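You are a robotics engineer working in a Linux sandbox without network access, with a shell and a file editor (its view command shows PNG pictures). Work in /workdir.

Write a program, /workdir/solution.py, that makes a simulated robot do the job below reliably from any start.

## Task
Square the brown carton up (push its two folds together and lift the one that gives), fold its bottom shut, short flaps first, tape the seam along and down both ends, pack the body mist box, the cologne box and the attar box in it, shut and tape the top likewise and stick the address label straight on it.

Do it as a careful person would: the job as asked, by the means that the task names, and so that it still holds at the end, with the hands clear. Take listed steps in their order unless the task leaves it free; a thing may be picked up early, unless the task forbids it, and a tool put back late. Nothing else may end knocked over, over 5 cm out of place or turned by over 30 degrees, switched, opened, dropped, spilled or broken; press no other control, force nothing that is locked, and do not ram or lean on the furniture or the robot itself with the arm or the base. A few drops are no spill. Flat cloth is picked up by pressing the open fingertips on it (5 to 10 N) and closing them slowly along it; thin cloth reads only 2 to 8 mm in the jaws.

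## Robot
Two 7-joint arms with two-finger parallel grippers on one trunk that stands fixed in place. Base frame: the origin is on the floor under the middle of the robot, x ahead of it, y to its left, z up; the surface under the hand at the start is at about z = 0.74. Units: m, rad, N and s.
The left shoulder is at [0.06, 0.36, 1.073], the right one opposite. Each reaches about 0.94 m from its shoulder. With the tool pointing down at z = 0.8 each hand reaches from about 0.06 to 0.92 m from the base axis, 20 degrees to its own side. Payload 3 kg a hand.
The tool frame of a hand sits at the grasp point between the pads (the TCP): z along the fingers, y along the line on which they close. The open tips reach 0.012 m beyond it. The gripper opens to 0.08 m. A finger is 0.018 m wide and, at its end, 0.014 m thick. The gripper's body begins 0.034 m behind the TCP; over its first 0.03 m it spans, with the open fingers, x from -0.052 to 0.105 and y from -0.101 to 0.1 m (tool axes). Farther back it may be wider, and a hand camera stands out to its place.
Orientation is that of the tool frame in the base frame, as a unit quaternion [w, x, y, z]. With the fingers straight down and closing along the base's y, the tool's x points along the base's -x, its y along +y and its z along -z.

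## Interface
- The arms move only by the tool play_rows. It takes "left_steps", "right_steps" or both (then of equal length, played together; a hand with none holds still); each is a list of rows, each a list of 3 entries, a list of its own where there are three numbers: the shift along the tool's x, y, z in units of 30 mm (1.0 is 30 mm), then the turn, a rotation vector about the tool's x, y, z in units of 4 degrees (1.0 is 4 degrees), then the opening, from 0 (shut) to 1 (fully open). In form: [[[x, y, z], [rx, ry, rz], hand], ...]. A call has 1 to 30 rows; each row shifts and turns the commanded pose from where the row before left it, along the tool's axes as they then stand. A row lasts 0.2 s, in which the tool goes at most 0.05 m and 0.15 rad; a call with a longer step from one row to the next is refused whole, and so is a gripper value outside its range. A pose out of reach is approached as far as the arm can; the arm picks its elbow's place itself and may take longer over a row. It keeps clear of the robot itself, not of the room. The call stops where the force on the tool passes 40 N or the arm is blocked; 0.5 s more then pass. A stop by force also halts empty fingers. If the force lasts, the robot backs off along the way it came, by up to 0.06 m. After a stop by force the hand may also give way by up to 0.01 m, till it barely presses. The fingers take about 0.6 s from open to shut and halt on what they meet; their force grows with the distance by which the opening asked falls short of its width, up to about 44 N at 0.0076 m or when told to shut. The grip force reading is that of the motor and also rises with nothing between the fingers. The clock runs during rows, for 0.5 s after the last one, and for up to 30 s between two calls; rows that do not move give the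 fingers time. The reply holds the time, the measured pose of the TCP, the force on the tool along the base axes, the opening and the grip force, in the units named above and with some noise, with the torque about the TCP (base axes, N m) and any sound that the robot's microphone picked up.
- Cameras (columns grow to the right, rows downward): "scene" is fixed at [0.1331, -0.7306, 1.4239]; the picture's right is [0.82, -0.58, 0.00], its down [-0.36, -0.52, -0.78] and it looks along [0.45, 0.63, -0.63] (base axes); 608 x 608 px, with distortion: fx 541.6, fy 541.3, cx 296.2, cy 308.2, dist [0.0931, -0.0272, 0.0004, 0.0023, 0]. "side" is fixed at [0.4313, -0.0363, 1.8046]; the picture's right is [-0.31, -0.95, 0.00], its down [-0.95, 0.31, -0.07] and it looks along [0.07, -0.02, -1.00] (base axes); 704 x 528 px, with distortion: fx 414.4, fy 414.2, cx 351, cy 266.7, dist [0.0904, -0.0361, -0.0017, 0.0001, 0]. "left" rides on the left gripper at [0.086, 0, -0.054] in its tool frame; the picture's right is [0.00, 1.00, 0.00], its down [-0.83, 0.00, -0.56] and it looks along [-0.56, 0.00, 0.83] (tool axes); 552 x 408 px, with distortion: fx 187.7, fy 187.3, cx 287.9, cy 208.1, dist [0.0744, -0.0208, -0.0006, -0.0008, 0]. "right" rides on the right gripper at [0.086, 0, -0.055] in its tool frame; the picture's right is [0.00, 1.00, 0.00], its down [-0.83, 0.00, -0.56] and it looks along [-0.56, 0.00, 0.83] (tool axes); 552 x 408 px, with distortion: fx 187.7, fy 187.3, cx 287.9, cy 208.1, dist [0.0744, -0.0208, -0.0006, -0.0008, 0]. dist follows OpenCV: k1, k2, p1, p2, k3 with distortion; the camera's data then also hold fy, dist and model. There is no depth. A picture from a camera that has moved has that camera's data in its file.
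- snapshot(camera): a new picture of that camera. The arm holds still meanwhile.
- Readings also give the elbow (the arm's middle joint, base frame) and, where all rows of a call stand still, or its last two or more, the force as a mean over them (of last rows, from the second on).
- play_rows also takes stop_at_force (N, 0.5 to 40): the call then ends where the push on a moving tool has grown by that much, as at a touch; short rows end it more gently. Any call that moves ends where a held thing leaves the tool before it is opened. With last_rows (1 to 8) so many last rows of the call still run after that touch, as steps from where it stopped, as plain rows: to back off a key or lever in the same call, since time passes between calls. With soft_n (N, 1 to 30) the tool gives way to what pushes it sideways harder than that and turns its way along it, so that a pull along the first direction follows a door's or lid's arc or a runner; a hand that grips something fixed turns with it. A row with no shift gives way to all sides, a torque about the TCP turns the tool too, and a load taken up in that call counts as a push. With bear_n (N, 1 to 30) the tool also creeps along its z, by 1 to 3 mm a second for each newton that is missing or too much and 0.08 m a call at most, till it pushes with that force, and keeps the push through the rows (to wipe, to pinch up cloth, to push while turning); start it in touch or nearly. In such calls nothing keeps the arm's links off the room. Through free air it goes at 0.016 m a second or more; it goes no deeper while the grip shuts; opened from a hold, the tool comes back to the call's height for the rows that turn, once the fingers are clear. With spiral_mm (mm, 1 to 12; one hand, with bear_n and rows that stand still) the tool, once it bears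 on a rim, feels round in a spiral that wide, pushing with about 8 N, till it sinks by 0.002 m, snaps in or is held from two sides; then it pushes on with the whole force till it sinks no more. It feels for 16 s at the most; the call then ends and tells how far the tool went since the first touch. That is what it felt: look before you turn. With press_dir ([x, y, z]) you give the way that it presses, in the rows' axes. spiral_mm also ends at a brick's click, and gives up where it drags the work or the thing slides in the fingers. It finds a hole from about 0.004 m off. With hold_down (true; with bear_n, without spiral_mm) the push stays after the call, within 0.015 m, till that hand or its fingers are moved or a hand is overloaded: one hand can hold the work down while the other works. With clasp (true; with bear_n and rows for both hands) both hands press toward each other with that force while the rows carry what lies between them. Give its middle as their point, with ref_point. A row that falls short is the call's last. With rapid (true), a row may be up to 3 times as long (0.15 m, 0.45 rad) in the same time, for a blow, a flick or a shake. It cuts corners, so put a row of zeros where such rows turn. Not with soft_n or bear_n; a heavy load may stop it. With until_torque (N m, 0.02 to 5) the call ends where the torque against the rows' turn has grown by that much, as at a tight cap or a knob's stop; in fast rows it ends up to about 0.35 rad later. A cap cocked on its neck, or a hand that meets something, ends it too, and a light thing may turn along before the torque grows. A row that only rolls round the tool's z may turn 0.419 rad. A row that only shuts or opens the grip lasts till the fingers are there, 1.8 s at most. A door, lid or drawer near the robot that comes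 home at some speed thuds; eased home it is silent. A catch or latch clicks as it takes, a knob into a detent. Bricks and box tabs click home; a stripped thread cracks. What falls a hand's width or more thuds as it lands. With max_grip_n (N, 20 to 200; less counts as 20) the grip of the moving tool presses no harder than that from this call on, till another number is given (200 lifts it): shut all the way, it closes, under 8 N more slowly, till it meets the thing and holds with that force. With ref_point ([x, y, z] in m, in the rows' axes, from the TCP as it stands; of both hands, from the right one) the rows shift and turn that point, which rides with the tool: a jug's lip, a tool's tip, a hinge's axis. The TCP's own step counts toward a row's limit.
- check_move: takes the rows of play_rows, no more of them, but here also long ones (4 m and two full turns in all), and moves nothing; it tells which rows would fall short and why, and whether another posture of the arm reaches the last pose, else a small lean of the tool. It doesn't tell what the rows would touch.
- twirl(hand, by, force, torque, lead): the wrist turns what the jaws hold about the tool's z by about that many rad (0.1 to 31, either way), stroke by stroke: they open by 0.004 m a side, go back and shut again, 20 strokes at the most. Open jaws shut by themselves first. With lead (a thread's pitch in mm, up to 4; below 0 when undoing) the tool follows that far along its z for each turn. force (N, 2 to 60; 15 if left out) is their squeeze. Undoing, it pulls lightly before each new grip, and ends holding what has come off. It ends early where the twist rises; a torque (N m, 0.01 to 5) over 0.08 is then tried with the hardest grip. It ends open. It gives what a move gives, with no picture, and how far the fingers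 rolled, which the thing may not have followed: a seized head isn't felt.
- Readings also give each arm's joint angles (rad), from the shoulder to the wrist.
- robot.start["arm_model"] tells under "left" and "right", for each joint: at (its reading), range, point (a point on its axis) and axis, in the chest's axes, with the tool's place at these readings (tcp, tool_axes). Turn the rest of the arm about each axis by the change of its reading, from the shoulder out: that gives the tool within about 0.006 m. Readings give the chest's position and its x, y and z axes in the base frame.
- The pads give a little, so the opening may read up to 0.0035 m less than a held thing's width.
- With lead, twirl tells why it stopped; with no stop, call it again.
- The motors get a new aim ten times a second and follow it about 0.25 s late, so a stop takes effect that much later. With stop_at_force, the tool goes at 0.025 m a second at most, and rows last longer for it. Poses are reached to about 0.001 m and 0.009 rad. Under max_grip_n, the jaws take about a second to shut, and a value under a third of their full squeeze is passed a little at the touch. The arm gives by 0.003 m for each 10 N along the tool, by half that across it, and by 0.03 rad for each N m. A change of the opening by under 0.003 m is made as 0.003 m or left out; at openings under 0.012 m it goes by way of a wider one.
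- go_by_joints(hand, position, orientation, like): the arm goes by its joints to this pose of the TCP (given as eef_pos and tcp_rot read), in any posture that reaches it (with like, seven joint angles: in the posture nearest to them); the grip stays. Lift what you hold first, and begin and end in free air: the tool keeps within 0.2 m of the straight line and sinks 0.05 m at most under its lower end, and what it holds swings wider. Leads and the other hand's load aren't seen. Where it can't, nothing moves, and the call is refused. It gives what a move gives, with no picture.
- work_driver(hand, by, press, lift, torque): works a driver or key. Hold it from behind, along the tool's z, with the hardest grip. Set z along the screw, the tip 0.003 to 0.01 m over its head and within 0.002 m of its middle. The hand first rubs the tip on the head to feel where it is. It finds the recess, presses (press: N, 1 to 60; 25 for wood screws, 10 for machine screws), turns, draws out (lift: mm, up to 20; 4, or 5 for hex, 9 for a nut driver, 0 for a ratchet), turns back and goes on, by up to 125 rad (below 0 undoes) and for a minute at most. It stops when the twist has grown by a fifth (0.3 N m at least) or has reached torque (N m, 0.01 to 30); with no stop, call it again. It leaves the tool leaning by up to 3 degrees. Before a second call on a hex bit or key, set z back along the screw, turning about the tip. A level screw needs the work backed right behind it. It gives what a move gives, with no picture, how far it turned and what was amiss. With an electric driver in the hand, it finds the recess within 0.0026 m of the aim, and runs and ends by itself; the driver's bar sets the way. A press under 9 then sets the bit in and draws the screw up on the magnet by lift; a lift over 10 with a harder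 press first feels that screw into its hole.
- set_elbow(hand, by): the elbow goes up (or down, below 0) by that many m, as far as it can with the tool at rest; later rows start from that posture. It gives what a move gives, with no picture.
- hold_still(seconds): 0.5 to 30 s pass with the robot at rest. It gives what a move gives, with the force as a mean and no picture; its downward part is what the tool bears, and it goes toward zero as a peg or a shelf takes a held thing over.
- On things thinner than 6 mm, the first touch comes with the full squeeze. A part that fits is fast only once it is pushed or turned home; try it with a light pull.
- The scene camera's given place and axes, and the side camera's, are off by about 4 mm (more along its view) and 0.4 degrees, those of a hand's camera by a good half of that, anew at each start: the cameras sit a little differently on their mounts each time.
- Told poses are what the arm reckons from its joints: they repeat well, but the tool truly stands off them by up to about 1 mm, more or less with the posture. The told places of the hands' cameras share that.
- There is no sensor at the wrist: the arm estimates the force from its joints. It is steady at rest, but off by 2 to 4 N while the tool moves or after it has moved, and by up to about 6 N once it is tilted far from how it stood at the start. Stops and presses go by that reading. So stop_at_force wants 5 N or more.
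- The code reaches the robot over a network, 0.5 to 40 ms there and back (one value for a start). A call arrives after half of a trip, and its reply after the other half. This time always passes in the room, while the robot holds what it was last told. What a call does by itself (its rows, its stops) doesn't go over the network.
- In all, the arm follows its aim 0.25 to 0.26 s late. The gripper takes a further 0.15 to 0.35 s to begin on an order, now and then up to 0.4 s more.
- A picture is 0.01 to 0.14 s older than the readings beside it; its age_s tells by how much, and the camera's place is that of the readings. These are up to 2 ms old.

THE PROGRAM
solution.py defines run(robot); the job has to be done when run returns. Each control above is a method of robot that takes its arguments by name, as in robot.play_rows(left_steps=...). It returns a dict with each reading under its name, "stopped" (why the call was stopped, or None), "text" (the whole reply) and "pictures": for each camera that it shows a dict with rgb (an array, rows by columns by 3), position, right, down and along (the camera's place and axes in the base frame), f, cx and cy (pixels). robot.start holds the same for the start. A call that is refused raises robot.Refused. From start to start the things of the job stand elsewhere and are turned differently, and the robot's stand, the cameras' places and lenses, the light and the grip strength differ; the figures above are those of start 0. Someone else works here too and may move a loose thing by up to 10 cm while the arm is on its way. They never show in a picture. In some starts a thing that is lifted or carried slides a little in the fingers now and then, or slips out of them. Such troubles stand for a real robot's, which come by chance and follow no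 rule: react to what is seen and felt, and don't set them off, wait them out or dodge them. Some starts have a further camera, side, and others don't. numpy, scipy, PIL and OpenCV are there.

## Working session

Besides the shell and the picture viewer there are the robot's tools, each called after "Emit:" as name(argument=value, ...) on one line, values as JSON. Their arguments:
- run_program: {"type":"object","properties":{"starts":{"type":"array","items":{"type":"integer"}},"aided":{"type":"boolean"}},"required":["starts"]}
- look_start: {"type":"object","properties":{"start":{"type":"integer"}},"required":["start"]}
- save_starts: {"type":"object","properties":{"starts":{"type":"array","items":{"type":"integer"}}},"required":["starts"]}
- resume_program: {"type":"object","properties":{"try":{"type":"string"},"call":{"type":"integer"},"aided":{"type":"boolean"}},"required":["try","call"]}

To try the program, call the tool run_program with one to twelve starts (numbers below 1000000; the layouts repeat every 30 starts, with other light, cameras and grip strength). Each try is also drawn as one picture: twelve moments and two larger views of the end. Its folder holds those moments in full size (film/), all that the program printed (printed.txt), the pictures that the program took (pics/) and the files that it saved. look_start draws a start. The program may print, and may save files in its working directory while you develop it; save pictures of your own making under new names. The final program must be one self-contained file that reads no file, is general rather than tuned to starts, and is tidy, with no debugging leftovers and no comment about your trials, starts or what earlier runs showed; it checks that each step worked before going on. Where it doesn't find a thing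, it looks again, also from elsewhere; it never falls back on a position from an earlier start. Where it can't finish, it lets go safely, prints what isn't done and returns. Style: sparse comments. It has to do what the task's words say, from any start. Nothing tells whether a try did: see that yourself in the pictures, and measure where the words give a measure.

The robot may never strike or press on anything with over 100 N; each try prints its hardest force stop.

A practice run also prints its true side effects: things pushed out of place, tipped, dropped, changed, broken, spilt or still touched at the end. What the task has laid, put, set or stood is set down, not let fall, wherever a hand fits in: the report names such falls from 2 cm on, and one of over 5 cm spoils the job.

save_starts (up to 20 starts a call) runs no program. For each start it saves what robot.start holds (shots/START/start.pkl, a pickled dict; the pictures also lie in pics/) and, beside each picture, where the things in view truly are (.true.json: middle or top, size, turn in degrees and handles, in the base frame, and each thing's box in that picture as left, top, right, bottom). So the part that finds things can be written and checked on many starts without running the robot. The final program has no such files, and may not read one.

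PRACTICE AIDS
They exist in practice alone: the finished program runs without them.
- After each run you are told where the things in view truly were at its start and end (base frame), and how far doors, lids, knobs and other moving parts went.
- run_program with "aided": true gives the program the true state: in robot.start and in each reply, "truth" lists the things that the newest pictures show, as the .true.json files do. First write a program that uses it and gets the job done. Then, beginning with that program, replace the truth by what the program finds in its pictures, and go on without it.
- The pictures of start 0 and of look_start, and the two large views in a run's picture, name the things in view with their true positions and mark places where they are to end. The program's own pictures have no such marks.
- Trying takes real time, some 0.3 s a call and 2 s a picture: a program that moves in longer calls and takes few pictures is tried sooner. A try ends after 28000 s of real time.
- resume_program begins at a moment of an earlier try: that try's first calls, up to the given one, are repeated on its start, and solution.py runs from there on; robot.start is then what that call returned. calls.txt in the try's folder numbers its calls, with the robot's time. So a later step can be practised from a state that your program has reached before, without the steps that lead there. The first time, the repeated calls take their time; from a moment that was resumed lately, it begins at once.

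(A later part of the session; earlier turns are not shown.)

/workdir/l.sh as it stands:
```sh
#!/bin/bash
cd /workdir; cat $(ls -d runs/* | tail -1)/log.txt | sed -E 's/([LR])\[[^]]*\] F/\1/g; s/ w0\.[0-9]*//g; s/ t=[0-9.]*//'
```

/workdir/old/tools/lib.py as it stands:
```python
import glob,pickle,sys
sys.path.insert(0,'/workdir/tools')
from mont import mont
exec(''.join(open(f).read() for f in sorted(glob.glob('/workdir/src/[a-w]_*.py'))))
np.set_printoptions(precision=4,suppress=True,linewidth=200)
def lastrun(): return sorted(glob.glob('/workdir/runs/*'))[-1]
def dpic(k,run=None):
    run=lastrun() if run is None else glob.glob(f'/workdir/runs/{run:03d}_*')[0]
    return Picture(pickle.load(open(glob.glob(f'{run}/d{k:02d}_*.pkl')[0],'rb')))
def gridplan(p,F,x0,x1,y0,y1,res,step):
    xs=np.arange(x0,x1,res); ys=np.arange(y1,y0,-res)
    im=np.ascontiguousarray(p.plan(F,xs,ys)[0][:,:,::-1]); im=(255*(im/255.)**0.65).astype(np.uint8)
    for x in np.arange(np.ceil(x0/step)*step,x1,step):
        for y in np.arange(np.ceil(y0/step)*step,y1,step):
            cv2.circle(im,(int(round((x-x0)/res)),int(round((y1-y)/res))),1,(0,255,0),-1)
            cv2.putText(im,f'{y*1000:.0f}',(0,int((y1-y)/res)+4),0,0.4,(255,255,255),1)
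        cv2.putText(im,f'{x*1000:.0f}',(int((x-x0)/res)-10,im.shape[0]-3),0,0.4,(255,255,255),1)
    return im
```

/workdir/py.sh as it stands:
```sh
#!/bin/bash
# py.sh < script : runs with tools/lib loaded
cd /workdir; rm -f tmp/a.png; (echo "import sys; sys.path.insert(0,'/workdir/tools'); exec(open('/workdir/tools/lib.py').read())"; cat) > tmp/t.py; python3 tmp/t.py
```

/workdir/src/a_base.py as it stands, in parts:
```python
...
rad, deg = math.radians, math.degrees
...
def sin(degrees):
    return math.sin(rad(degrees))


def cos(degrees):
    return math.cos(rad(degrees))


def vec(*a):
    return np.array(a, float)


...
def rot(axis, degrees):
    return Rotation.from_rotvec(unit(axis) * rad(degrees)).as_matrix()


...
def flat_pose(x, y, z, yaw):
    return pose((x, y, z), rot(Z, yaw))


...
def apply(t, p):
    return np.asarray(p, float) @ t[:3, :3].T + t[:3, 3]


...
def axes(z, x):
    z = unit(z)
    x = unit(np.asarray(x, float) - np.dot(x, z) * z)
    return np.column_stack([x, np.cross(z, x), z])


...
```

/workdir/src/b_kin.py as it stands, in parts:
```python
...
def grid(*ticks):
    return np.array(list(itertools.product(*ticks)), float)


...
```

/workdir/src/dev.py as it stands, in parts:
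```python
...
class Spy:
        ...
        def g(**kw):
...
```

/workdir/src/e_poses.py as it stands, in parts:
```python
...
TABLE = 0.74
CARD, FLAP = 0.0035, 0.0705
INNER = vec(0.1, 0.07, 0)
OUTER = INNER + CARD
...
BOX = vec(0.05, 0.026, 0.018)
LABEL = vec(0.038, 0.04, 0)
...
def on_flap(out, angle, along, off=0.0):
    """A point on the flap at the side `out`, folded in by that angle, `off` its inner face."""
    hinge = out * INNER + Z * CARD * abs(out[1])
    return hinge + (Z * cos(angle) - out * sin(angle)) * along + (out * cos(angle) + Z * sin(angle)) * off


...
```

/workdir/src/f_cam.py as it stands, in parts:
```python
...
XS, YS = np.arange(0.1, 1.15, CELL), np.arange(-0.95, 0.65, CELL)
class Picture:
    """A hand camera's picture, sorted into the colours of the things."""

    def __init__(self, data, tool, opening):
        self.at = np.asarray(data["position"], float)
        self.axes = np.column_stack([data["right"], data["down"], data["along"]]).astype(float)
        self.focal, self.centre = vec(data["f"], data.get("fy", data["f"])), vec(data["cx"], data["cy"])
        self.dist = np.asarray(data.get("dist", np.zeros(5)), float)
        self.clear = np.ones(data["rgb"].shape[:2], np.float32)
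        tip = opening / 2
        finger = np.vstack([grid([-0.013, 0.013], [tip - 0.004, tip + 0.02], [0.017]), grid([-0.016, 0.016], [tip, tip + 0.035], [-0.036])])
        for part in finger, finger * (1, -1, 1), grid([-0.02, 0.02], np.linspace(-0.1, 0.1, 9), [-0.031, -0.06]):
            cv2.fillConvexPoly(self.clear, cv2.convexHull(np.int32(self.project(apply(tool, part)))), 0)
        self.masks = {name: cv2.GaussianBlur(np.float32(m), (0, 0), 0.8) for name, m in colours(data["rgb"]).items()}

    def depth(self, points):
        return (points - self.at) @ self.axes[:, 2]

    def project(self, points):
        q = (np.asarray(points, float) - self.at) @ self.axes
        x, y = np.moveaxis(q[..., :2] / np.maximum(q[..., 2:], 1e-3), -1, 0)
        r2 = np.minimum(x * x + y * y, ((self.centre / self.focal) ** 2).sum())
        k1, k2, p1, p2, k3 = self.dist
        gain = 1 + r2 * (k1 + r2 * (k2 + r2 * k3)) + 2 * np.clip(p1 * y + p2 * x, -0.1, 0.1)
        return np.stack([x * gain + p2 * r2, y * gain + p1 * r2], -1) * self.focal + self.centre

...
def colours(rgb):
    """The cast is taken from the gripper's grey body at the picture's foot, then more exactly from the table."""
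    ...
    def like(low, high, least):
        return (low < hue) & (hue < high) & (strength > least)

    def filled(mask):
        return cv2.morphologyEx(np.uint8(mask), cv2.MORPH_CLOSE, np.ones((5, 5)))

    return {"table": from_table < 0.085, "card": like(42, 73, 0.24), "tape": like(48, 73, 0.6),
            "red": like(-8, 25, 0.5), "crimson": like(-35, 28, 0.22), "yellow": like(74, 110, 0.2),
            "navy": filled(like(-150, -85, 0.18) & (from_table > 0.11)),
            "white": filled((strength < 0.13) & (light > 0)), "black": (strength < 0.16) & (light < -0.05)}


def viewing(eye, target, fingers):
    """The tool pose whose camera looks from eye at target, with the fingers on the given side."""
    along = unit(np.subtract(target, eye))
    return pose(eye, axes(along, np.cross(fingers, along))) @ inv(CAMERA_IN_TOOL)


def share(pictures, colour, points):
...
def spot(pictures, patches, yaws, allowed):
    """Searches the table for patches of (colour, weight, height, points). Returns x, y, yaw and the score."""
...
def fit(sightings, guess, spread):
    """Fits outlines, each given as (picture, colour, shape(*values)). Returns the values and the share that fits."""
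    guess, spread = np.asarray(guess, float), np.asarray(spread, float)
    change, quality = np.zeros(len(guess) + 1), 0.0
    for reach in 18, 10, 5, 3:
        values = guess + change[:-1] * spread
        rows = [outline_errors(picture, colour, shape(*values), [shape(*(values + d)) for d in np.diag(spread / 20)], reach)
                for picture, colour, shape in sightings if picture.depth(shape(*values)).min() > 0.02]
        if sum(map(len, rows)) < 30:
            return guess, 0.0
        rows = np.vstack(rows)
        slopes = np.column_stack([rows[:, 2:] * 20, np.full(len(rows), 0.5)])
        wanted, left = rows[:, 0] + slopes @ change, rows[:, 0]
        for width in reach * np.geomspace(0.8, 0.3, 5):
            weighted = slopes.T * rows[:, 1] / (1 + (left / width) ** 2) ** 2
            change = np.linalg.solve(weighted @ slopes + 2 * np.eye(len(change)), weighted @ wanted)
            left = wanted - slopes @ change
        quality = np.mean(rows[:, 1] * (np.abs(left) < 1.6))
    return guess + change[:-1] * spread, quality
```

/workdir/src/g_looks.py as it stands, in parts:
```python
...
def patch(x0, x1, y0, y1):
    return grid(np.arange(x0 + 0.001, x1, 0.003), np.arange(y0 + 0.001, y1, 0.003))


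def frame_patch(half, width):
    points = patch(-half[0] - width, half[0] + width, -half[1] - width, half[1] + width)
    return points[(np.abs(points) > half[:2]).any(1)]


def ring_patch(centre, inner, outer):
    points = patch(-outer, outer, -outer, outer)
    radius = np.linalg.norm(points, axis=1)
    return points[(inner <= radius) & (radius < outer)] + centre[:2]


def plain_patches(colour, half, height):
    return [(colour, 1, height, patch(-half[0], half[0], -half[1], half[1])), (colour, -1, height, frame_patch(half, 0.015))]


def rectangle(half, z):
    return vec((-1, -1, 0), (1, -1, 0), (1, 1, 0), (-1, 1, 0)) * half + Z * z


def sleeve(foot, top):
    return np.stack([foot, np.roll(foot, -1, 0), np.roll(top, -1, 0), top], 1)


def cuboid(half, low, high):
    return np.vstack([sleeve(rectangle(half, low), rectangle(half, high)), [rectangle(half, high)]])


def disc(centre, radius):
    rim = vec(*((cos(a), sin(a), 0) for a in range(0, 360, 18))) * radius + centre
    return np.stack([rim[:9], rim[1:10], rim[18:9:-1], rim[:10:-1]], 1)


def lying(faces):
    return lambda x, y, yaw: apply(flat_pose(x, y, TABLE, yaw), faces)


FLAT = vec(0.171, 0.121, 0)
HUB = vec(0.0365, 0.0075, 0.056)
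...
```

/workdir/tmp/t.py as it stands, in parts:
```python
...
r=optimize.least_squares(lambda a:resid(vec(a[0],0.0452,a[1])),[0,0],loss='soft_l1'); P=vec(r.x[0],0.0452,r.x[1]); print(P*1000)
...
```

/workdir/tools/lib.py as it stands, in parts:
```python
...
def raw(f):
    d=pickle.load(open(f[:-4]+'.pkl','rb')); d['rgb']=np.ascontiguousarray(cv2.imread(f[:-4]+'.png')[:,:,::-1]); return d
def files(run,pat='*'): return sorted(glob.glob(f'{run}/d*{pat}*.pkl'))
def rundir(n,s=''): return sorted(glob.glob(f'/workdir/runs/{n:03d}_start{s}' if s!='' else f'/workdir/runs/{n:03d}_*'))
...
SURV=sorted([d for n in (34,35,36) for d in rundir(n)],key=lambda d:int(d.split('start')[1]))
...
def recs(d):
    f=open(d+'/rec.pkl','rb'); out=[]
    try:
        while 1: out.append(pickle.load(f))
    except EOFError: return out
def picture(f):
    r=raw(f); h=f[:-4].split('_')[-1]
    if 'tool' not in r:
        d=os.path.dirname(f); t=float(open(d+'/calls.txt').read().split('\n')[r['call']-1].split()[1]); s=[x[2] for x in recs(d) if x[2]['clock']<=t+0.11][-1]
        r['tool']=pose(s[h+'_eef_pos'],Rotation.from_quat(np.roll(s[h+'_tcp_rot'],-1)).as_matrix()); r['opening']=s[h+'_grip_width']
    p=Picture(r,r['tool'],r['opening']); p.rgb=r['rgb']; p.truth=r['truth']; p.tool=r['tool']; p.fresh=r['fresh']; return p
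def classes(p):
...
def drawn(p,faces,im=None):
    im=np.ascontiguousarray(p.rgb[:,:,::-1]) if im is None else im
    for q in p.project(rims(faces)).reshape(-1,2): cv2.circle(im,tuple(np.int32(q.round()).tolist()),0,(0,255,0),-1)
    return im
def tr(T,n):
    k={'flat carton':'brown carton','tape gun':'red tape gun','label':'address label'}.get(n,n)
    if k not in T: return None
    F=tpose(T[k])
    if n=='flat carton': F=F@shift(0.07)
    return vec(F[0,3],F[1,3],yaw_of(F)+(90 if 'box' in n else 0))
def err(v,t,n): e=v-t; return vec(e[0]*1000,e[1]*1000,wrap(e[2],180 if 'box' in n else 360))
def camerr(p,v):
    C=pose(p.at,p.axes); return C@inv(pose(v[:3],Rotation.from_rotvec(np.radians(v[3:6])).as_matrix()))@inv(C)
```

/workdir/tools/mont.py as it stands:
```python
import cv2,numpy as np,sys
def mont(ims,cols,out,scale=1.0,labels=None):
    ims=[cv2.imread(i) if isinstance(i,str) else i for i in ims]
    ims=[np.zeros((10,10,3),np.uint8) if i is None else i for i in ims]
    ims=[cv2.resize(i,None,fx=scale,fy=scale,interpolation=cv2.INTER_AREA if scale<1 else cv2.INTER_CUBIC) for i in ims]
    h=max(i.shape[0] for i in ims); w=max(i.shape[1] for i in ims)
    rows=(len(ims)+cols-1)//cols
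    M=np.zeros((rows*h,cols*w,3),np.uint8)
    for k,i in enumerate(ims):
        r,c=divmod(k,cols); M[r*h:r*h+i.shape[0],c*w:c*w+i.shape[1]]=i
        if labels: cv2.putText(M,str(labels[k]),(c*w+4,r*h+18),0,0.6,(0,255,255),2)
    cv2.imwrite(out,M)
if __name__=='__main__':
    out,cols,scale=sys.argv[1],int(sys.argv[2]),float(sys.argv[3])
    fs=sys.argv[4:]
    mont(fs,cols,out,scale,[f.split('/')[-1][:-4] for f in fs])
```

View /workdir/tmp/a.png

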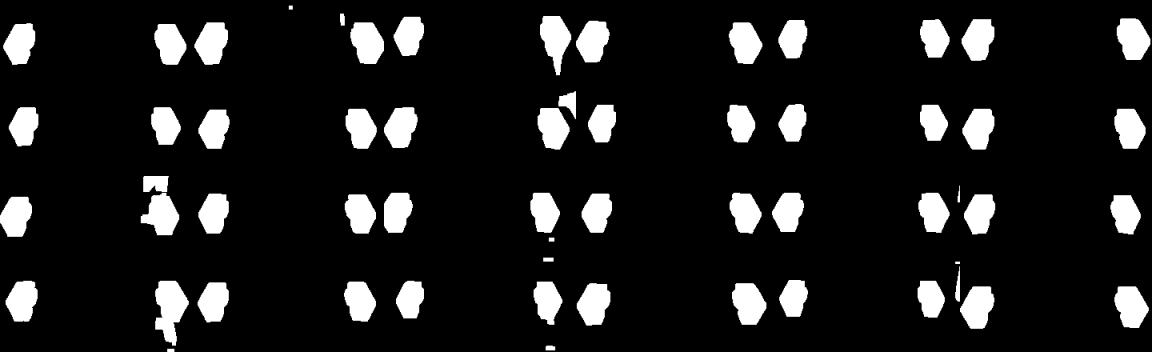

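```bash
cd /workdir && sed -i 's/"black": (strength < 0.16) \& (light < -0.05)}/"black": (strength < 0.16) \& (light < -0.05),\n            "pad": (strength < 0.16) \& (light < -0.3)}/' src/f_cam.py && ./py.sh <<'E'
np.set_printoptions(precision=2)
res=pickle.load(open('tmp/camerr.pkl','rb'))
def flat(a,b,c,e,w,z0,z1):
    f=lambda x0,x1,hy:vec(*[(x,y,z0+(z1-z0)*(x+0.17)/0.34) for x,y in((x0,-hy),(x1,-hy),(x1,hy),(x0,hy))])
    top=np.array([f(a,b,0.05),f(c,e,w)]); return np.vstack([top,top*(1,1,0)])
FL=flat(-.1691,.1716,-.1657,.1682,.12,.0035,.0075)
def pads(x,y,z,hx,hy,hz):
    c=cuboid(vec(hx,hy,0),-hz,hz)+(x,y,z); return np.vstack([c,c*(1,-1,1)])
data=[]
for (d,h),v in res.items():
    T=raw(files(d)[-1])['truth']; ps=[picture(f) for f in files(d,h) if 'away' not in f]
    S=[(p,LOOKS[n][2],lambda *v,p=p,F=lying(FL if n=='flat carton' else LOOKS[n][3])(*tr(T,n)): apply(camerr(p,v),F)) for p in ps for n in LOOKS if tr(T,n) is not None]
    v,q=fit(S,v,[0.004]*3+[0.5]*3); res[d,h]=v; ps=ps[:2]
    for p in ps: p.clear[:]=1; p.masks={'pad':p.masks['pad']}
    data.append((ps,v))
pickle.dump(res,open('tmp/camerr.pkl','wb'))
a,q=fit([(p,'pad',lambda *a,M=camerr(p,v)@p.tool:apply(M,pads(*a))) for ps,v in data for p in ps],[0,.045,.002,.009,.005,.009],[.002,1e-5]+[.002]*4); print(a*1000,q)
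for nr in (1e-6,0.25):
  E=[]
  for ps,v in data:
    w,q=fit([(p,'pad',lambda *w,p=p:apply(camerr(p,w)@p.tool,pads(*a))) for p in ps],np.zeros(6),[.002,.002,.004]+[nr]*3); p=ps[0]
    pt=p.at+p.axes[:,2]*0.25; E.append([*((apply(camerr(p,w),pt)-apply(camerr(p,v),pt))@p.axes*1000),w[5]-v[5],*((pt-apply(camerr(p,v),pt))@p.axes*1000),v[5],q])
  E=np.array(E); print(E.mean(0),'\n',E.std(0),'\n',np.abs(E).max(0),E.min(0)[-1:])
E
```

```text
[-0.48 45.    2.91  7.77  5.23  8.05] 0.4871227215703638
[-0.43  0.4  -0.58 -0.01  0.54  0.27 -1.1   0.01  0.75] 
 [0.89 0.96 1.28 0.19 1.85 1.32 3.01 0.19 0.05] 
 [2.18 2.34 2.73 0.4  6.88 2.32 7.26 0.4  0.83] [0.63]
[-0.39  0.41 -0.53 -0.09  0.54  0.27 -1.1   0.01  0.76] 
 [0.93 1.01 1.26 0.15 1.85 1.32 3.01 0.19 0.06] 
 [2.45 2.54 2.63 0.31 6.88 2.32 7.26 0.4  0.84] [0.62]
```

```bash
cd /workdir && for r in 015 024 025 027; do echo "== $r"; awk '/^def run\(/{p=1} p' runs/${r}_start12/solution.py; done; sed -E 's/([LR])\[[^]]*\] F/\1/g; s/ w0\.[0-9]*//g; s/ t=[0-9.]*//' runs/027_start12/log.txt | cut -c1-170 | head -14
```

```text
== 015
def run(robot):
    robot=Spy(robot); a=Arms(robot); robot.snapshot(camera='scene'); erect(robot,a,flat_pose(0.358,-0.123,0.74,-92.3),(0.38,-0.02)); K=Ktrue(robot); post(a)
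    def must(r):
        if r: raise Failed(r)
    sh=lambda u,w: (pusher(K,-X,0.102,0.168,u,w,-Y),pusher(K,X,0.102,0.168,u,w,-Y))
    must(a.move(shift(z=0.06)@a.aim[L],shift(z=0.06)@a.aim[R]))
    must(a.travel(*sh(-0.03,0.13),grip={L:0.08,R:0.08})); post(a)
    for u,w in ((-0.02,0.045),(0.028,0.032),(0.028,0.0),(0.024,-0.024)): must(a.move(*sh(u,w),speed=0.04,rest=2))
    robot.pic('short'); post(a)
    a.move(*sh(0.02,0.1),speed=0.1,rest=2); K=Ktrue(robot)
    lo=lambda u,w: (pusher(K,-Y,0.072,0.1715,u,w,X,20),pusher(K,Y,0.072,0.1715,u,w,X,20))
    must(a.move(*sh(-0.06,0.12)))
    must(a.travel(*lo(-0.09,0.12))); post(a); robot.pic('pre')
    for u,w in ((-0.02,0.045),(0.028,0.032),(0.028,0.01),(0.028,0.002)): must(a.move(*lo(u,w),speed=0.04,rest=2))
    robot.pic('long'); post(a)
    a.move(*lo(0.0,0.08),speed=0.1,rest=2); a.travel(None,pose((0.5,-0.4,1.0),down(0))); K=Ktrue(robot); robot.pic('rest')
    a.last=robot.hold_still(seconds=20)
== 024
def run(robot):
    robot=Spy(robot); a=arms(robot); K=Ktrue(robot); post(a)
    hold=lambda w: K@pose((0,-0.035,0.1835+w),axes(-Z,-Y))
    must(a.travel(hold(0.1))); must(a.move(hold(0.02),speed=0.1)); must(a.move(hold(-0.008),speed=0.04,rest=2))
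    must(a.travel(None,shift(z=0.04)@onedge(K,Y,0,50,0.02))); must(a.move(None,onedge(K,Y,0,50,0.015))); post(a)
    for al in (0,30,45,56): must(a.move(None,onedge(K,Y,al,50),speed=0.03,rest=2))
    robot.pic('A','scene','right')
    must(a.move([hold(0.02),shift(0,0,0.1)@hold(0.0)@shift(0.03)],speed=0.1,rest=2))
    for al,t in ((72,42),(86,35)): must(a.move(None,onflap(K,Y,al,0.0705-(al-56)*0.0008,t),speed=0.04,rest=2))
    must(a.move([shift(z=0.06)@onflap(K,-Y,0,0.05,25,0.02),onflap(K,-Y,0,0.05,25,0.015)])); post(a)
    for al in (0,30,60,75,88): must(a.move(onflap(K,-Y,al,0.05-al/75*0.008,25),speed=0.04,rest=2))
    for d in (0,-0.002,-0.004,-0.006): must(a.move(onflap(K,-Y,90,0.04,25,d),onflap(K,Y,90,0.045,35,d),speed=0.04,rest=2))
    robot.pic('long'); post(a)
    a.last=robot.hold_still(seconds=5)
    must(a.move(onflap(K,-Y,90,0.04,25,0.08),onflap(K,Y,90,0.042,35,0.08),speed=0.08,rest=2)); G=Gtrue(robot)
    gr=lambda z: shift(z=z)@G@GRASP
    must(a.travel(None,gr(0.25),grip={R:0.06})); K=Ktrue(robot); robot.pic('rest','scene','right')
    must(a.move(None,gr(0.04),speed=0.1)); a.move(None,gr(0.0),speed=0.02,rest=2)
    a.grip(R,0,max_grip_n=200); a.move(None,gr(0.02),speed=0.03,rest=3); a.move(None,gr(0.25),speed=0.1,rest=3); robot.pic('up','right')
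    a.last=robot.hold_still(seconds=0.5); log(_time.time()-_T0)
== 025
def run(robot):
    robot=Spy(robot); a=arms(robot); K=Ktrue(robot); post(a)
    if DRY: DRY.gun=inv(GRASP); del DRY.boxes['gun']
    must(a.move([shift(z=0.04)@a.aim[L],shift(z=0.04)@onedge(K,-Y,0,40,0.02),onedge(K,-Y,0,40,0.012)])); post(a,L)
    for al in (0,30,45,60,75,88): must(a.move(onedge(K,-Y,al,40-al*0.2),speed=0.03,rest=2))
    a.last=robot.hold_still(seconds=3)
    must(a.move([onedge(K,-Y,al,25) for al in (70,55,40)],speed=0.06,rest=2))
    must(a.move(shift(z=0.04)@a.aim[L])); K=Ktrue(robot)
    hold=lambda w,u=0.03: K@pose((u,0,0.175+0.012+w),axes(-Z,X-Y))@turn(Y,-15,(0,0,0.012))
    must(a.travel(hold(0.08),grip={L:0.045})); must(a.move(hold(0.01),speed=0.05,rest=2))
    for w in (0.003,0,-0.003,-0.005): must(a.move(hold(w),speed=0.03,rest=2))
    g=lambda u,w,ga: gunpose(apply(K,(u,0,0.175+w)),K[:3,0],ga)
    must(a.travel(None,g(-0.1,0.05,-90)@shift(z=-0.17))); must(a.move(None,g(-0.15,0.0,-75)@shift(z=-0.07))); must(a.move(None,g(-0.13,-0.05,-65),speed=0.1,rest=2)); post(a)
    robot.pic('pre','scene','left')
    for u in (-0.118,-0.115,-0.112,-0.109,-0.106,-0.103): must(a.move(None,g(u,-0.05,-65),speed=0.02,rest=2))
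    for w in (-0.03,-0.01,0): must(a.move(None,g(-0.103,w,-65),speed=0.03,rest=2))
    robot.pic('wall','scene','left')
    for u,w in ((-0.102,0.004),(-0.09,0.006),(-0.07,0.006)): must(a.move(None,g(u,w,-65),speed=0.02,rest=2))
    robot.pic('top','scene','left')
== 027
def run(robot):
    robot=Spy(robot); a=arms(robot); K=flat_pose(0.394,-0.049,0.74,-127.5); post(a)
    if DRY: DRY.gun=inv(GRASP); del DRY.boxes['gun']; Ktrue(robot)
    g=lambda *p,v=-0.005: roll_on(K,0.175,*p,v=v)
    must(a.move(None,g(-0.072,0,-90,-65,12,v=-0.009),speed=0.02,rest=2))
    must(a.move(shift(z=0.04)@a.aim[L],speed=0.05,rest=2))
    B=lambda d: onflap(K,-Y,90,0.025,30,d,-0.02)
    must(a.travel(K@shift(0,-0.02,0)@inv(K)@B(0.05),grip={L:0.08}))
    for u,ga in ((-0.04,-80),(-0.01,-100),(0.03,-120),(0.07,-142)): must(a.move(None,g(u,0,-90,ga,10),speed=0.05,spin=0.3,rest=2))
    robot.pic('b','left','scene')
    for d in (0.003,-0.005): must(a.move(B(d),speed=0.04,rest=2))
    for u,w,na in ((0.102,0,-90),(0.102,0,-135),(0.102,0,-180),(0.102,-0.03,-180),(0.102,-0.055,-180)): must(a.move(None,g(u,w,na,-142,7),speed=0.03,rest=2))
    robot.pic('c','scene'); post(a)
    for ga in (-135,-130,-125,-120): must(a.move(None,g(0.102,-0.055,-180,ga,5),speed=0.03,spin=0.1,rest=2))
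    for f in (-3,-10,-40): must(a.move(None,g(0.102,-0.055,-180,-120,f),speed=0.03,rest=2))
    must(a.move(B(0.08),speed=0.04,rest=2))
    robot.pic('d','scene','left','side')
   l q [-0.89 -0.36  1.91  2.38  0.18  0.55  1.02] wrist [ 0.26 -0.01  1.12] elbow [0.04 0.2  1.36] low 0.306 err 0.0mm 0.0deg
   r q [0.24 0.67 0.29 1.53 1.18 1.83 1.41] wrist [ 0.62 -0.09  1.12] elbow [ 0.3  -0.27  1.27] low 0.259 err 0.0mm 0.0deg
#1 R[1.4,2.8,8.4] heard: rip | gun=[0.492,0.094,1.03]y-129t91
#2 L[-0.6,-0.1,-0.4] | gun=[0.492,0.094,1.029]y-129t91
#3 L[0.4,0.8,-0.6] | gun=[0.492,0.094,1.029]y-129t90
#4 R[-1.0,4.0,9.2] heard: rip | gun=[0.457,0.042,1.054]y-130t90
#5 R[2.0,2.0,17.5] heard: rip | carton=[0.338,-0.006,0.861]y-127t90 gun=[0.41,-0.018,1.074]y55t91 ft=1
#6 R[2.5,2.2,11.0] heard: rip | carton=[0.338,-0.007,0.861]y-127t90 gun=[0.356,-0.089,1.07]y54t90
#7 R[1.5,3.1,5.4] heard: rip, rip | carton=[0.338,-0.006,0.861]y-127t90 gun=[0.299,-0.164,1.044]y53t90 ft=2
pic 2 b 
#10 L[-0.6,4.3,6.2] | carton=[0.338,-0.007,0.861]y-127t90 ft=1
#11 L[-0.8,1.4,3.8] stopped in row 3 (left hand): the force on the tool passed its limit at 44 N (the readings are from after the  | carton=[0.338,-0.006,0.861]y-127t90 g
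```

```bash
cd /workdir && python3 - <<'E'
s=open('src/f_cam.py').read()
a=s.index('    def __init__(self, data, tool, opening):'); b=s.index('    def project(')
s=s[:a]+'''    def __init__(self, data, tool):
        self.tool = tool
        self.at = np.array(data["position"], float)
        self.axes = np.column_stack([data["right"], data["down"], data["along"]]).astype(float)
        self.focal, self.centre = vec(data["f"], data.get("fy", data["f"])), vec(data["cx"], data["cy"])
        self.dist = np.asarray(data.get("dist", np.zeros(5)), float)
        self.masks = {name: cv2.GaussianBlur(np.float32(m), (0, 0), 0.8) for name, m in colours(data["rgb"]).items()}
        self.clear = np.ones(data["rgb"].shape[:2], np.float32)

    def correct(self, mount_error, opening):
        """Puts the camera where it truly is and blanks out the gripper."""
        self.at += self.tool[:3, :3] @ mount_error
        finger = np.vstack([grid([-0.011, 0.011], [-0.002, 0.018], [0.014]), grid([-0.016, 0.016], [0, 0.035], [-0.036])])
        body = grid([-0.02, 0.02], np.linspace(-0.1, 0.1, 9), [-0.031, -0.06])
        for part in finger + Y * opening / 2, (finger + Y * opening / 2) * (1, -1, 1), body:
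            cv2.fillConvexPoly(self.clear, cv2.convexHull(np.int32(self.project(apply(self.tool, part)))), 0)
        return self

'''+s[b:]
s=s.replace('np.maximum(q[..., 2:], 1e-3)','np.maximum(q[..., 2:], 0.01)')
s=s.replace(' if picture.depth(shape(*values)).min() > 0.02]',']')
a=s.index('    def filled(mask)'); b=s.index('def viewing')
s=s[:a]+'''    def filled(mask):
        return cv2.morphologyEx(np.uint8(mask), cv2.MORPH_CLOSE, np.ones((5, 5)))

    def glossy(mask):
        glare = (strength < 0.25) & (from_table > 0.11) & (light > 0)
        return filled(ndimage.binary_dilation(ndimage.binary_opening(mask), iterations=8, mask=mask | glare))

    grey = strength < 0.15
    return {"table": from_table < 0.085, "card": like(42, 73, 0.24), "tape": like(48, 73, 0.6), "red": like(-8, 25, 0.5),
            "crimson": glossy(like(-35, 22, 0.25)), "yellow": glossy(like(74, 110, 0.2)),
            "navy": glossy(like(-150, -85, 0.18) & (from_table > 0.11)),
            "white": filled(grey & (light > 0)), "dark": grey & (light < -0.05), "black": grey & (light < -0.3)}


'''+s[b:]
s+='''

def mount_error(pictures):
    """How far a camera is off its told place on the tool, judged by the pads of the open fingers."""
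    sightings = [(p, "black", lambda *error, p=p: apply(p.tool, PADS - error)) for p in pictures]
    error, quality = fit(sightings, (0, 0, 0), (0.003, 0.003, 0.003))
    return error * (quality > 0.4)
'''
open('src/f_cam.py','w').write(s)
s=open('src/g_looks.py').read()
a=s.index('def plain_patches'); b=s.index('def rectangle')
s=s[:a]+'''def plain_patches(colour, half, *heights):
    return [(colour, sign / len(heights), height, points) for height in heights
            for sign, points in ((1, patch(-half[0], half[0], -half[1], half[1])), (-1, frame_patch(half, 0.015)))]


'''+s[b:]
a=s.index('FLAT = vec')
s=s[:a]+'''def standing(rim):
    """The walls and the four upper flaps of the carton, whose end walls may be skewed."""
    def shape(x, y, yaw, skew, *flaps):
        faces = list(sleeve(rectangle(OUTER, TABLE - rim), rectangle(OUTER, CARD / 2)))
        for out, angle in zip(SIDES, flaps):
            along = np.cross(Z, out) * (INNER - 0.003)
            faces.append([on_flap(out, angle, r, CARD / 2) + along * s for r, s in ((0, -1), (0, 1), (FLAP, 1), (FLAP, -1))])
        return apply(flat_pose(x, y, rim, yaw), np.array(faces) @ vec(X, (-sin(skew), cos(skew), 0), Z))
    return shape


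SIDES = -X, X, -Y, Y
FLAT = vec(0.167, 0.12, 0)
HUB = vec(0.0365, 0.0075, 0.056)
PADS = np.vstack([cuboid(vec(0.0078, 0.0052, 0), -0.0051, 0.011) + (-0.0005, y, 0) for y in (-0.045, 0.045)])
BOXES = {"body mist box": "crimson", "cologne box": "yellow", "attar box": "navy"}
# For each thing: the patches and yaws to search for, and the colour and faces of its outline.
LOOKS = {
    "flat carton": (plain_patches("card", FLAT, 0.006), range(-180, 0, 5), "card",
                    np.vstack([cuboid(FLAT, 0, 0.006), cuboid(vec(0.1703, 0.05, 0), 0, 0.006)]) + X * 0.002),
    "tape gun": ([("red", 0.4, 0.035, patch(-0.153, -0.025, -0.028, -0.007)), ("red", 0.3, HUB[2], ring_patch(HUB, 0, 0.036)),
                  ("card", 0.3, HUB[2], ring_patch(HUB, 0.039, 0.055))], range(-180, 180, 6), "red",
                 np.vstack([cuboid(vec(0.064, 0.01, 0), 0.016, 0.042) + (-0.089, -0.0175, 0), disc(HUB, 0.0372)])),
    "label": ([("white", 0.5, 0.075, patch(-0.038, 0.038, -0.04, 0.04)),
               ("dark", 0.5, 0.075, np.vstack([patch(-0.06, 0.06, 0.043, 0.1), patch(-0.06, -0.042, -0.01, 0.043),
                                               patch(0.042, 0.06, -0.01, 0.043)]))],
              range(-270, 90, 6), "white", rectangle(LABEL, 0.075)[None]),
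    "leaflet": ([("white", 0.4, 0.008, patch(-0.21, 0.21, -0.093, -0.086)), ("table", 0.3, 0, patch(-0.21, 0.21, -0.11, -0.1)),
                 ("white", 0.3, 0.06, patch(-0.21, 0.21, -0.06, -0.045))], range(-130, -50, 3), "white",
                vec(((-0.21, -0.0965, 0), (0.21, -0.0965, 0), (0.21, 0.0965, 0.265), (-0.21, 0.0965, 0.265)))),
    **{name: (plain_patches(colour, BOX, 0, 0.036), range(-90, 90, 9), colour, cuboid(BOX, 0, 0.036))
       for name, colour in BOXES.items()}}
'''
open('src/g_looks.py','w').write(s)
s=open('tools/lib.py').read()
s=s.replace("def picture(f):","def picture(f,mount=None):").replace("p=Picture(r,r['tool'],r['opening']);","p=Picture(r,r['tool']); p.opening=r['opening']\n    if mount is not None: p.correct(mount[h],r['opening'])\n   ")
s=s.replace("'label':'address label'}","'label':'address label','leaflet':'carton leaflet'}")
s+='''def mounts(d): return {h:mount_error([picture(f) for f in files(d,h)[:2]]) for h in HANDS}
'''
open('tools/lib.py','w').write(s)
E
./py.sh <<'E'
E={n:[] for n in LOOKS}; E2={n:[] for n in LOOKS}; SG=[]; SL=[]
def gun(x0,x1,hy,z0,z1,hx,hyy,hz,r): return np.vstack([cuboid(vec((x1-x0)/2,hy,0),z0,z1)+((x0+x1)/2,-0.0175,0),disc(vec(hx,hyy,hz),r)])
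for d in SURV:
    m=mounts(d); ps=[picture(f,m) for f in files(d,'survey')]; T=raw(files(d)[-1])['truth']
    for n,(patches,yaws,colour,faces) in LOOKS.items():
        t=tr(T,n)
        if t is None: continue
        v,sc=spot(ps,patches,yaws,(XS[:,None]>0.2)&(YS<0.39)&(YS>(-0.3 if 'box' in n else -1)))
        w,q=fit([(p,colour,lying(faces)) for p in ps],v,(0.01,0.01,8))
        if np.abs(err(w,t,n)).max()>(6 if n!='leaflet' else 15): print(d[-7:],n,v,round(sc,2),err(w,t,n),q)
        else: E[n].append([*err(v,t,n),sc,*err(w,t,n),q])
        k={'flat carton':'00[56]','tape gun':'008','label':'011','body mist box':'007','cologne box':'009','attar box':'010'}.get(n,'011')
        if files(d,k):
            pp=[picture(f,m) for f in files(d,k)]
            w,q=fit([(p,colour,lying(faces)) for p in pp],t+(0.004,-0.004,3),(0.01,0.01,8)); e=err(w,t,n); e[:2]=rot(Z,-t[2])[:2,:2]@e[:2]; E2[n].append([*e,q])
            if n=='tape gun':
                for p in pp+[picture(files(d,'002')[0],m)]: p.masks={'red':p.masks['red']}; SG.append((p,'red',lambda *a,t=t:lying(gun(*a))(*t)))
np.set_printoptions(precision=2)
for n in LOOKS:
    A=np.array(E[n]); print(n,'mean',A.mean(0)[3:],'std',A.std(0),'min',A.min(0)[[3,7]]); A=np.array(E2[n]); print('   close',A.mean(0),A.std(0),np.abs(A).max(0)[:3],np.sort(A[:,3])[:3].round(2))
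a,q=fit(SG,[-.153,-.025,.01,.016,.042,.0365,.0075,.056,.037],[.002]*9); print(a*1000,q)
E
```

```text
_start1 tape gun [  0.59  -0.62 -12.  ] 0.93 [-2.3289  7.4549  2.1867] 0.8622668579626973
_start5 body mist box [0.325 0.32  9.   ] 0.65 [ 2.3973  1.4961 -7.9611] 0.3076923076923077
_start9 label [ 0.785 -0.075  6.   ] 0.63 [-4.053  -0.7761 88.7293] 0.9125
start20 leaflet [  0.925  -0.355 -97.   ] 0.85 [  1.541  -16.3417  -0.4397] 0.9259259259259259
start26 label [   1.02   -0.33 -180.  ] 0.49 [ 158.5999 -254.9948  -93.3515] 0.30158730158730157
flat carton mean [ 0.83 -1.12 -0.41  0.06  0.84] std [1.18 2.57 1.68 0.02 1.27 1.49 0.38 0.07] min [0.78 0.71]
   close [ 0.3  -0.14  0.47  0.91] [1.13 1.07 0.39 0.06] [2.39 1.99 1.25] [0.77 0.83 0.83]
tape gun mean [ 0.91 -0.66  1.47  1.79  0.93] std [1.91 1.59 1.39 0.03 1.2  1.15 0.42 0.03] min [0.84 0.85]
   close [-2.08  1.18  0.57  0.73] [0.85 0.55 0.38 0.03] [3.87 2.73 1.35] [0.69 0.69 0.7 ]
label mean [ 0.93 -0.58 -0.67 -0.08  0.9 ] std [1.82 2.13 1.49 0.01 1.02 1.01 0.3  0.11] min [0.91 0.55]
   close [ 0.22 -0.34  0.07  0.98] [0.54 0.8  0.38 0.04] [1.31 1.8  0.78] [0.82 0.96 0.96]
leaflet mean [ 0.85 -0.44 -4.68  0.1   0.81] std [2.13 8.04 0.85 0.04 1.66 3.66 0.4  0.1 ] min [0.77 0.54]
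   close [3.95 4.02 3.   0.  ] [0.36 0.36 0.   0.  ] [4.69 4.74 3.  ] [0. 0. 0.]
body mist box mean [ 0.56 -1.64 -0.48 -0.24  0.65] std [2.62 2.46 2.77 0.05 1.28 1.33 0.89 0.1 ] min [0.47 0.38]
   close [-0.38  0.35 -0.17  0.86] [1.76 1.4  1.27 0.22] [6.21 4.63 4.59] [0.   0.6  0.66]
cologne box mean [ 0.55 -1.98 -0.34 -0.5   0.82] std [2.15 1.98 3.41 0.04 1.42 1.15 1.15 0.11] min [0.42 0.59]
   close [-0.44 -0.04  0.01  0.96] [1.21 0.62 0.35 0.03] [2.99 1.18 0.77] [0.88 0.92 0.92]
attar box mean [ 0.61 -1.08 -1.03 -0.08  0.77] std [1.85 2.36 3.32 0.06 1.43 2.02 1.08 0.08] min [0.44 0.61]
   close [-0.14 -0.11 -0.1   0.76] [1.54 1.66 1.47 0.23] [3.71 4.4  3.37] [0.   0.5  0.52]
[-152.92  -23.19   11.07   17.59   43.38   35.28    9.22   54.23   36.28] 0.8731604254699111
```

```bash
cd /workdir && ./py.sh <<'E'
bad=[];SG=[]
def gun(x0,x1,y,hy,z0,z1,hx,hyy,hz,r): return np.vstack([cuboid(vec((x1-x0)/2,hy,0),z0,z1)+((x0+x1)/2,y,0),disc(vec(hx,hyy,hz),r)])
for d in SURV:
    m=mounts(d); T=raw(files(d)[-1])['truth']
    for n,k in (('body mist box','007'),('attar box','010')):
        if not files(d,k): continue
        p=picture(files(d,k)[0],m); t=tr(T,n); _,_,colour,faces=LOOKS[n]
        w,q=fit([(p,colour,lying(faces))],t+(0.004,-0.004,3),(0.01,0.01,8)); c=p.project(vec(*t[:2],0.76)).astype(int)
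        if q>0: sl=np.s_[max(0,c[1]-65):c[1]+65,c[0]-50:c[0]+50]; bad.append((np.abs(err(w,t,n)).max(),d[-2:],drawn(p,lying(faces)(*w))[sl].copy(),cv2.cvtColor(np.uint8(p.masks[colour]*255),8)[sl]))
    if files(d,'008'):
        for k in ('008','002','004','006'):
            p=picture(files(d,k)[0],m); p.masks={'red':p.masks['red']}; SG.append((p,'red',lambda *a,t=tr(T,'tape gun'):lying(gun(*a))(*t)))
bad.sort(key=lambda b:-b[0]); mont([b[k] for k in (2,3) for b in bad[:7]],7,'tmp/a.png',2,[b[1] for b in bad[:7]]*2)
a,q=fit(SG,[-.153,-.025,-.0175,.01,.016,.042,.0365,.0075,.056,.037],[.002]*10); print(a*1000,q)
E
```

```text
[-152.6846  -23.4323  -17.8197   10.6458   17.2893   43.4139   35.6007    9.2588   53.8804   36.697 ] 0.8695776153983247
```

View /workdir/tmp/a.png

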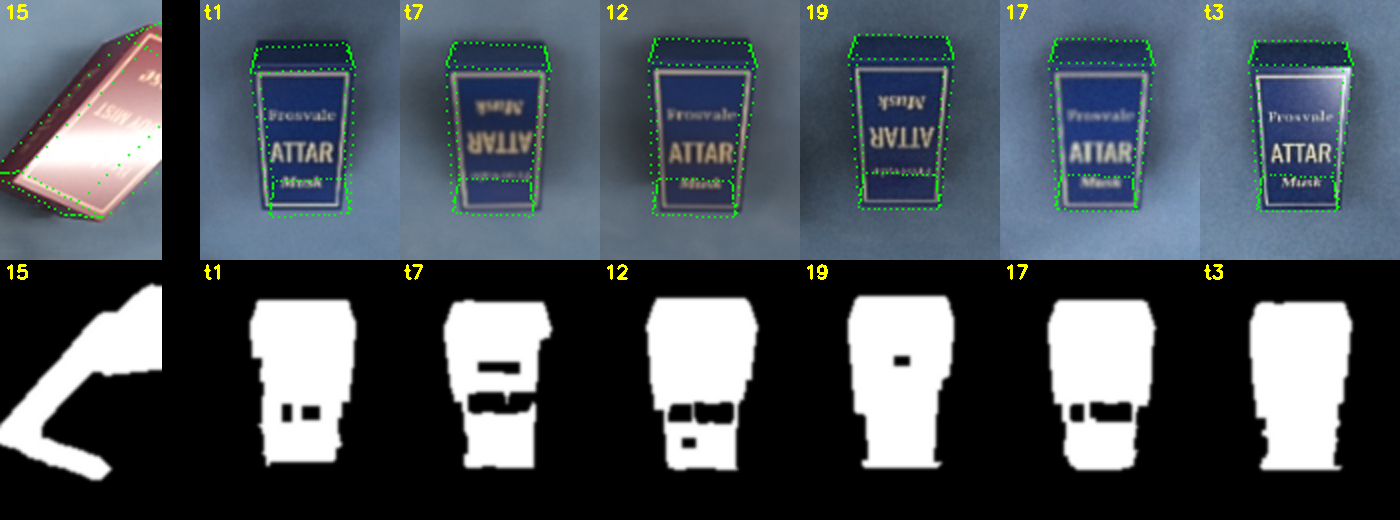

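```bash
cd /workdir && python3 - <<'E'
s=open('src/f_cam.py').read()
a=s.index('    def glossy(mask)'); b=s.index('    return {"table"')
s=s[:a]+'''    def glossy(mask):
        core = ndimage.binary_opening(mask, iterations=2)
        return ndimage.binary_dilation(core, iterations=10, mask=filled(mask | glints))

    printed = cv2.morphologyEx(light, cv2.MORPH_TOPHAT, np.ones((7, 7))) > 0.12
    glints = (from_table > 0.1) & (printed | (strength < 0.25) & (light > 0))
    grey = strength < 0.15
'''+s[b:]
open('src/f_cam.py','w').write(s)
s=open('src/g_looks.py').read()
s=s.replace("HUB = vec(0.0365, 0.0075, 0.056)","HUB = vec(0.0356, 0.0093, 0.054)").replace("cuboid(vec(0.064, 0.01, 0), 0.016, 0.042) + (-0.089, -0.0175, 0), disc(HUB, 0.0372)","cuboid(vec(0.0646, 0.0106, 0), 0.0173, 0.0434) + (-0.088, -0.0178, 0), disc(HUB, 0.0367)")
open('src/g_looks.py','w').write(s)
E
./py.sh <<'E'
E={n:[] for n in BOXES}
for d in SURV:
    m=mounts(d); T=raw(files(d)[-1])['truth']; ps=[picture(f,m) for f in files(d,'survey')]
    for n,k in zip(BOXES,('007','009','010')):
        if not files(d,k): continue
        p=picture(files(d,k)[0],m); t=tr(T,n); patches,yaws,colour,faces=LOOKS[n]
        w,q=fit([(p,colour,lying(faces))],t+(0.004,-0.004,3),(0.01,0.01,8))
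        v,sc=spot(ps,patches,yaws,(XS[:,None]>0.2)&(YS<0.39)&(YS>-0.3)); w2,q2=fit([(p,colour,lying(faces)) for p in ps],v,(0.01,0.01,8))
        if np.linalg.norm(p.tool[:2,3]-t[:2])<0.04: E[n].append([*err(w,t,n),q,sc,*err(w2,t,n),q2])
np.set_printoptions(precision=2)
for n in E: A=np.array(E[n]); print(n,A.std(0),np.abs(A).max(0),A.min(0)[[3,4,8]])
E
```

```text
body mist box [0.8  0.73 0.42 0.06 0.05 1.49 1.69 1.86 0.1 ] [1.5  2.19 1.06 0.99 0.64 5.14 3.74 4.88 0.76] [0.73 0.46 0.37]
cologne box [1.02 0.78 0.37 0.03 0.04 1.09 1.14 1.14 0.13] [2.09 2.97 0.79 1.   0.61 3.47 2.43 2.59 0.97] [0.89 0.43 0.51]
attar box [0.81 0.69 0.38 0.08 0.06 1.4  1.76 0.94 0.09] [1.99 1.21 0.92 1.   0.7  4.01 4.21 2.3  0.96] [0.74 0.45 0.55]
```

```bash
cd /workdir
./py.sh <<'E'
np.set_printoptions(precision=2)
for n,sl in ((25,slice(14,40)),(27,slice(0,7)),(30,slice(0,13))):
    for name,kw,r in recs(rundir(n)[0])[sl]:
        if 'right_steps' not in kw: continue
        Rm=Rotation.from_quat(np.roll(r['right_tcp_rot'],-1)).as_matrix(); K=rot(Z,-127); g=K.T@(-Rm[:,0])
        print(n,f'ga {deg(math.atan2(g[2],g[0])):.0f}','F',K.T@r['right_wrist_force'],'T',K.T@r['right_wrist_torque'],'rip' if 'rip' in r['text'].replace('grip','') else '','snap' if 'snap' in r['text'] else '')
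E
```

```text
25 ga -90 F [-0.38 -0.66 -4.8 ] T [ 0.   -0.17  0.  ]  
25 ga -75 F [-2.32  1.25 -3.6 ] T [ 0.05 -0.28  0.46]  
25 ga -65 F [-2.12  0.16 -3.6 ] T [ 0.13 -0.02  0.34]  
25 ga -65 F [-1.78  0.04 -2.5 ] T [ 0.29 -0.22  0.26]  
25 ga -65 F [-2.6   0.29 -3.1 ] T [ 0.22 -0.13  0.42]  
25 ga -65 F [-2.3  -0.61 -4.1 ] T [-0.15 -0.13  0.31]  
25 ga -66 F [-6.4  -0.81 -4.8 ] T [-0.15  0.43  0.27] rip 
25 ga -67 F [-9.28 -0.98 -3.4 ] T [-0.02  0.91  0.32]  
25 ga -67 F [-11.    -1.52  -3.  ] T [-0.09  1.03  0.41]  
25 ga -67 F [-7.76 -0.84 -2.3 ] T [0.24 0.79 0.3 ] rip 
25 ga -67 F [-8.28 -1.48 -3.9 ] T [0.1  0.96 0.33] rip 
25 ga -67 F [-9.16 -0.64 -1.8 ] T [0.16 0.92 0.4 ]  
25 ga -65 F [-4.96 -1.73 -1.7 ] T [0.18 0.01 0.31] rip 
25 ga -64 F [-1.1 -1.7  1.5] T [ 0.05 -0.68  0.19]  
25 ga -64 F [-2.8  -1.11  3.5 ] T [-0.07 -0.79  0.33] rip 
27 ga -64 F [-3.08 -0.57  8.4 ] T [ 0.08 -1.15  0.35] rip 
27 ga -80 F [-2.59 -3.21  9.2 ] T [ 0.16 -0.82  0.39] rip 
27 ga -102 F [-2.8   0.39 17.5 ] T [-0.01  0.33  0.21] rip 
27 ga -123 F [-3.26  0.67 11.  ] T [0.27 0.82 0.34] rip 
27 ga -145 F [-3.38 -0.67  5.4 ] T [0.08 0.91 0.44] rip 
30 ga -141 F [-1.02 -1.14  3.3 ] T [0.08 0.39 0.4 ] rip 
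30 ga -140 F [-1.92 -0.44 -3.2 ] T [ 0.14 -0.34  0.25]  
30 ga -139 F [ 5.36 -0.47 -2.2 ] T [ 0.23 -1.19  0.18] rip 
30 ga -139 F [ 2.26 -1.17 -3.1 ] T [ 0.25 -1.03  0.3 ] rip 
30 ga -139 F [ 3.08 -1.93 -2.8 ] T [ 0.28 -1.    0.13] rip 
30 ga -133 F [ 4.36 -0.47 -2.9 ] T [ 0.3  -1.18  0.17]  
30 ga -129 F [ 5.   -0.99 -2.2 ] T [ 0.01 -0.97  0.04]  snap
30 ga -130 F [-1.7 -0.4 -3.4] T [ 0.2  -0.45  0.2 ]  
30 ga -130 F [-1.24 -0.18 -4.1 ] T [ 0.02 -0.3   0.15]  
30 ga -178 F [-0.06 -1.42 -3.7 ] T [-0.05 -0.13  0.04]  
30 ga -179 F [ 0.7 -0.1 -3.7] T [ 0.07 -0.12  0.24]  
30 ga 180 F [ 2.32 -0.75  1.5 ] T [ 0.46  0.36 -0.04]  
30 ga 179 F [ 0.18 -1.24  1.4 ] T [ 0.34  0.12 -0.05]  
```

```bash
cd /workdir && for r in 031; do awk '/^def run\(/{p=1} p' runs/${r}_start12/solution.py; done; sed -E 's/([LR])\[[^]]*\] F/\1/g; s/ t=[0-9.]*//' runs/031_start12/log.txt | cut -c1-150 | grep -v '^   [lr] q'; sed -E 's/([LR])\[[^]]*\] F/\1/g; s/ w0\.[0-9]*//g; s/ t=[0-9.]*//' runs/032_start12/log.txt | cut -c1-120 | grep -v '^   [lr] q\|^pic'
```

```text
def run(robot):
    robot=Spy(robot); a=arms(robot); K=flat_pose(0.398,-0.051,0.74,-127)
    if DRY: DRY.boxes['carton']=(K@shift(z=0.0875),vec(.1035,.0735,.0875))
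    lab=flat_pose(0.556,-0.081,0.815,-84); t=38
    P=lambda x,y=-0.031,z=0: lab@pose((x,y,z),axes((-cos(t),0,-sin(t)),-Y))
    must(a.travel(pose((0.56,0.03,0.96),down(-70)),P(0.09,z=0.15),grip={R:0.04}))
    must(a.move(None,P(0.08),speed=0.1))
    must(a.move(None,P(0.032),speed=0.04,rest=2)); robot.pic('a','right'); post(a,R)
    a.grip(R,0,rows=8,max_grip_n=20); robot.pic('b','right','left')
    must(a.move(None,P(0.032,-0.033,0.01),speed=0.02,rest=2)); robot.pic('c','right')
    must(a.move(None,P(0.035,-0.033,0.03),speed=0.02,rest=2)); robot.pic('d','right')
    must(a.move(None,P(0.04,-0.033,0.12),speed=0.04,rest=2)); robot.pic('e','right','left','scene')
    log(robot.truth['address label'])
#1 L[-1.2,-0.4,-0.9] w0.0799 R[-0.1,0.2,0.5] w0.0401 
#2 R[-1.0,0.7,-0.6] w0.0401 
#3 R[-0.3,-1.2,-0.7] w0.0401 
pic 1 a 
#5 R[-6.0,1.8,18.6] w0.0067 | label=[0.556,-0.08,0.818]y-84t0
pic 3 b 
#8 R[3.8,7.2,6.0] w0.0012 | label=[0.556,-0.079,0.822]y-84t0
pic 4 c 
#10 R[-0.5,1.3,-1.4] w0.0002 | label=[0.556,-0.088,0.831]y-86t20
pic 5 d 
#12 R[-0.3,-0.3,-1.7] w0.0002 | label=[0.556,-0.099,0.911]y-86t47
pic 8 e 
{'name': 'address label', 'centre': [0.556, -0.099, 0.911], 'size': [0.076, 0.08, 0.0], 'yaw': -86.0, 'tilt': 47, 'foot_top_z': [0.882, 0.94]}
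#1 L[-0.3,-0.9,0.3] R[-0.7,-0.5,0.5] | label=[0.556,-0.098,1.011]y-86t44
#2 L[-0.9,-0.1,0.6] R[-0.4,2.7,1.2] | label=[0.421,-0.067,0.981]y-39t27
#3 R[0.9,0.9,1.1] | label=[0.422,-0.068,0.94]y-39t28
   label [ -1.  29. 200.] -39.0 28 [0.92, 0.96]
#5 R[-0.4,1.0,1.5] | label=[0.421,-0.067,0.93]y-39t24
   label [ -1.  28. 190.] -39.0 24 [0.913, 0.947]
#7 R[1.2,0.2,2.1] | label=[0.421,-0.066,0.927]y-39t20
   label [ -2.  27. 187.] -39.0 20 [0.913, 0.94]
#9 R[-0.2,0.9,1.6] | label=[0.42,-0.066,0.925]y-39t18
   label [ -1.  27. 185.] -39.0 18 [0.913, 0.937]
#11 L[-0.2,1.1,-0.5] 
#13 L[0.8,0.4,4.2] | label=[0.419,-0.066,0.929]y-39t35 bt=7
   label [ -1.  26. 189.] -39.0 35 [0.913, 0.944]
#15 R[-0.8,0.7,-0.9] | label=[0.421,-0.064,0.928]y-39t19
   label [ -3.  26. 188.] -39.0 19 [0.913, 0.942]
#16 R[0.5,2.5,-0.3] | label=[0.422,-0.066,0.924]y-39t12
   label [ -2.  28. 184.] -39.0 12 [0.913, 0.934]
#17 R[-1.0,2.1,0.4] | label=[0.422,-0.067,0.914]y-39t0
   label [ -2.  29. 174.] -39.0 0 [0.913, 0.914]
#19 L[-0.8,0.4,-0.6] R[1.0,2.0,-0.3] 
   label [ -2.  29. 174.] -39.0 0 [0.913, 0.914]
```

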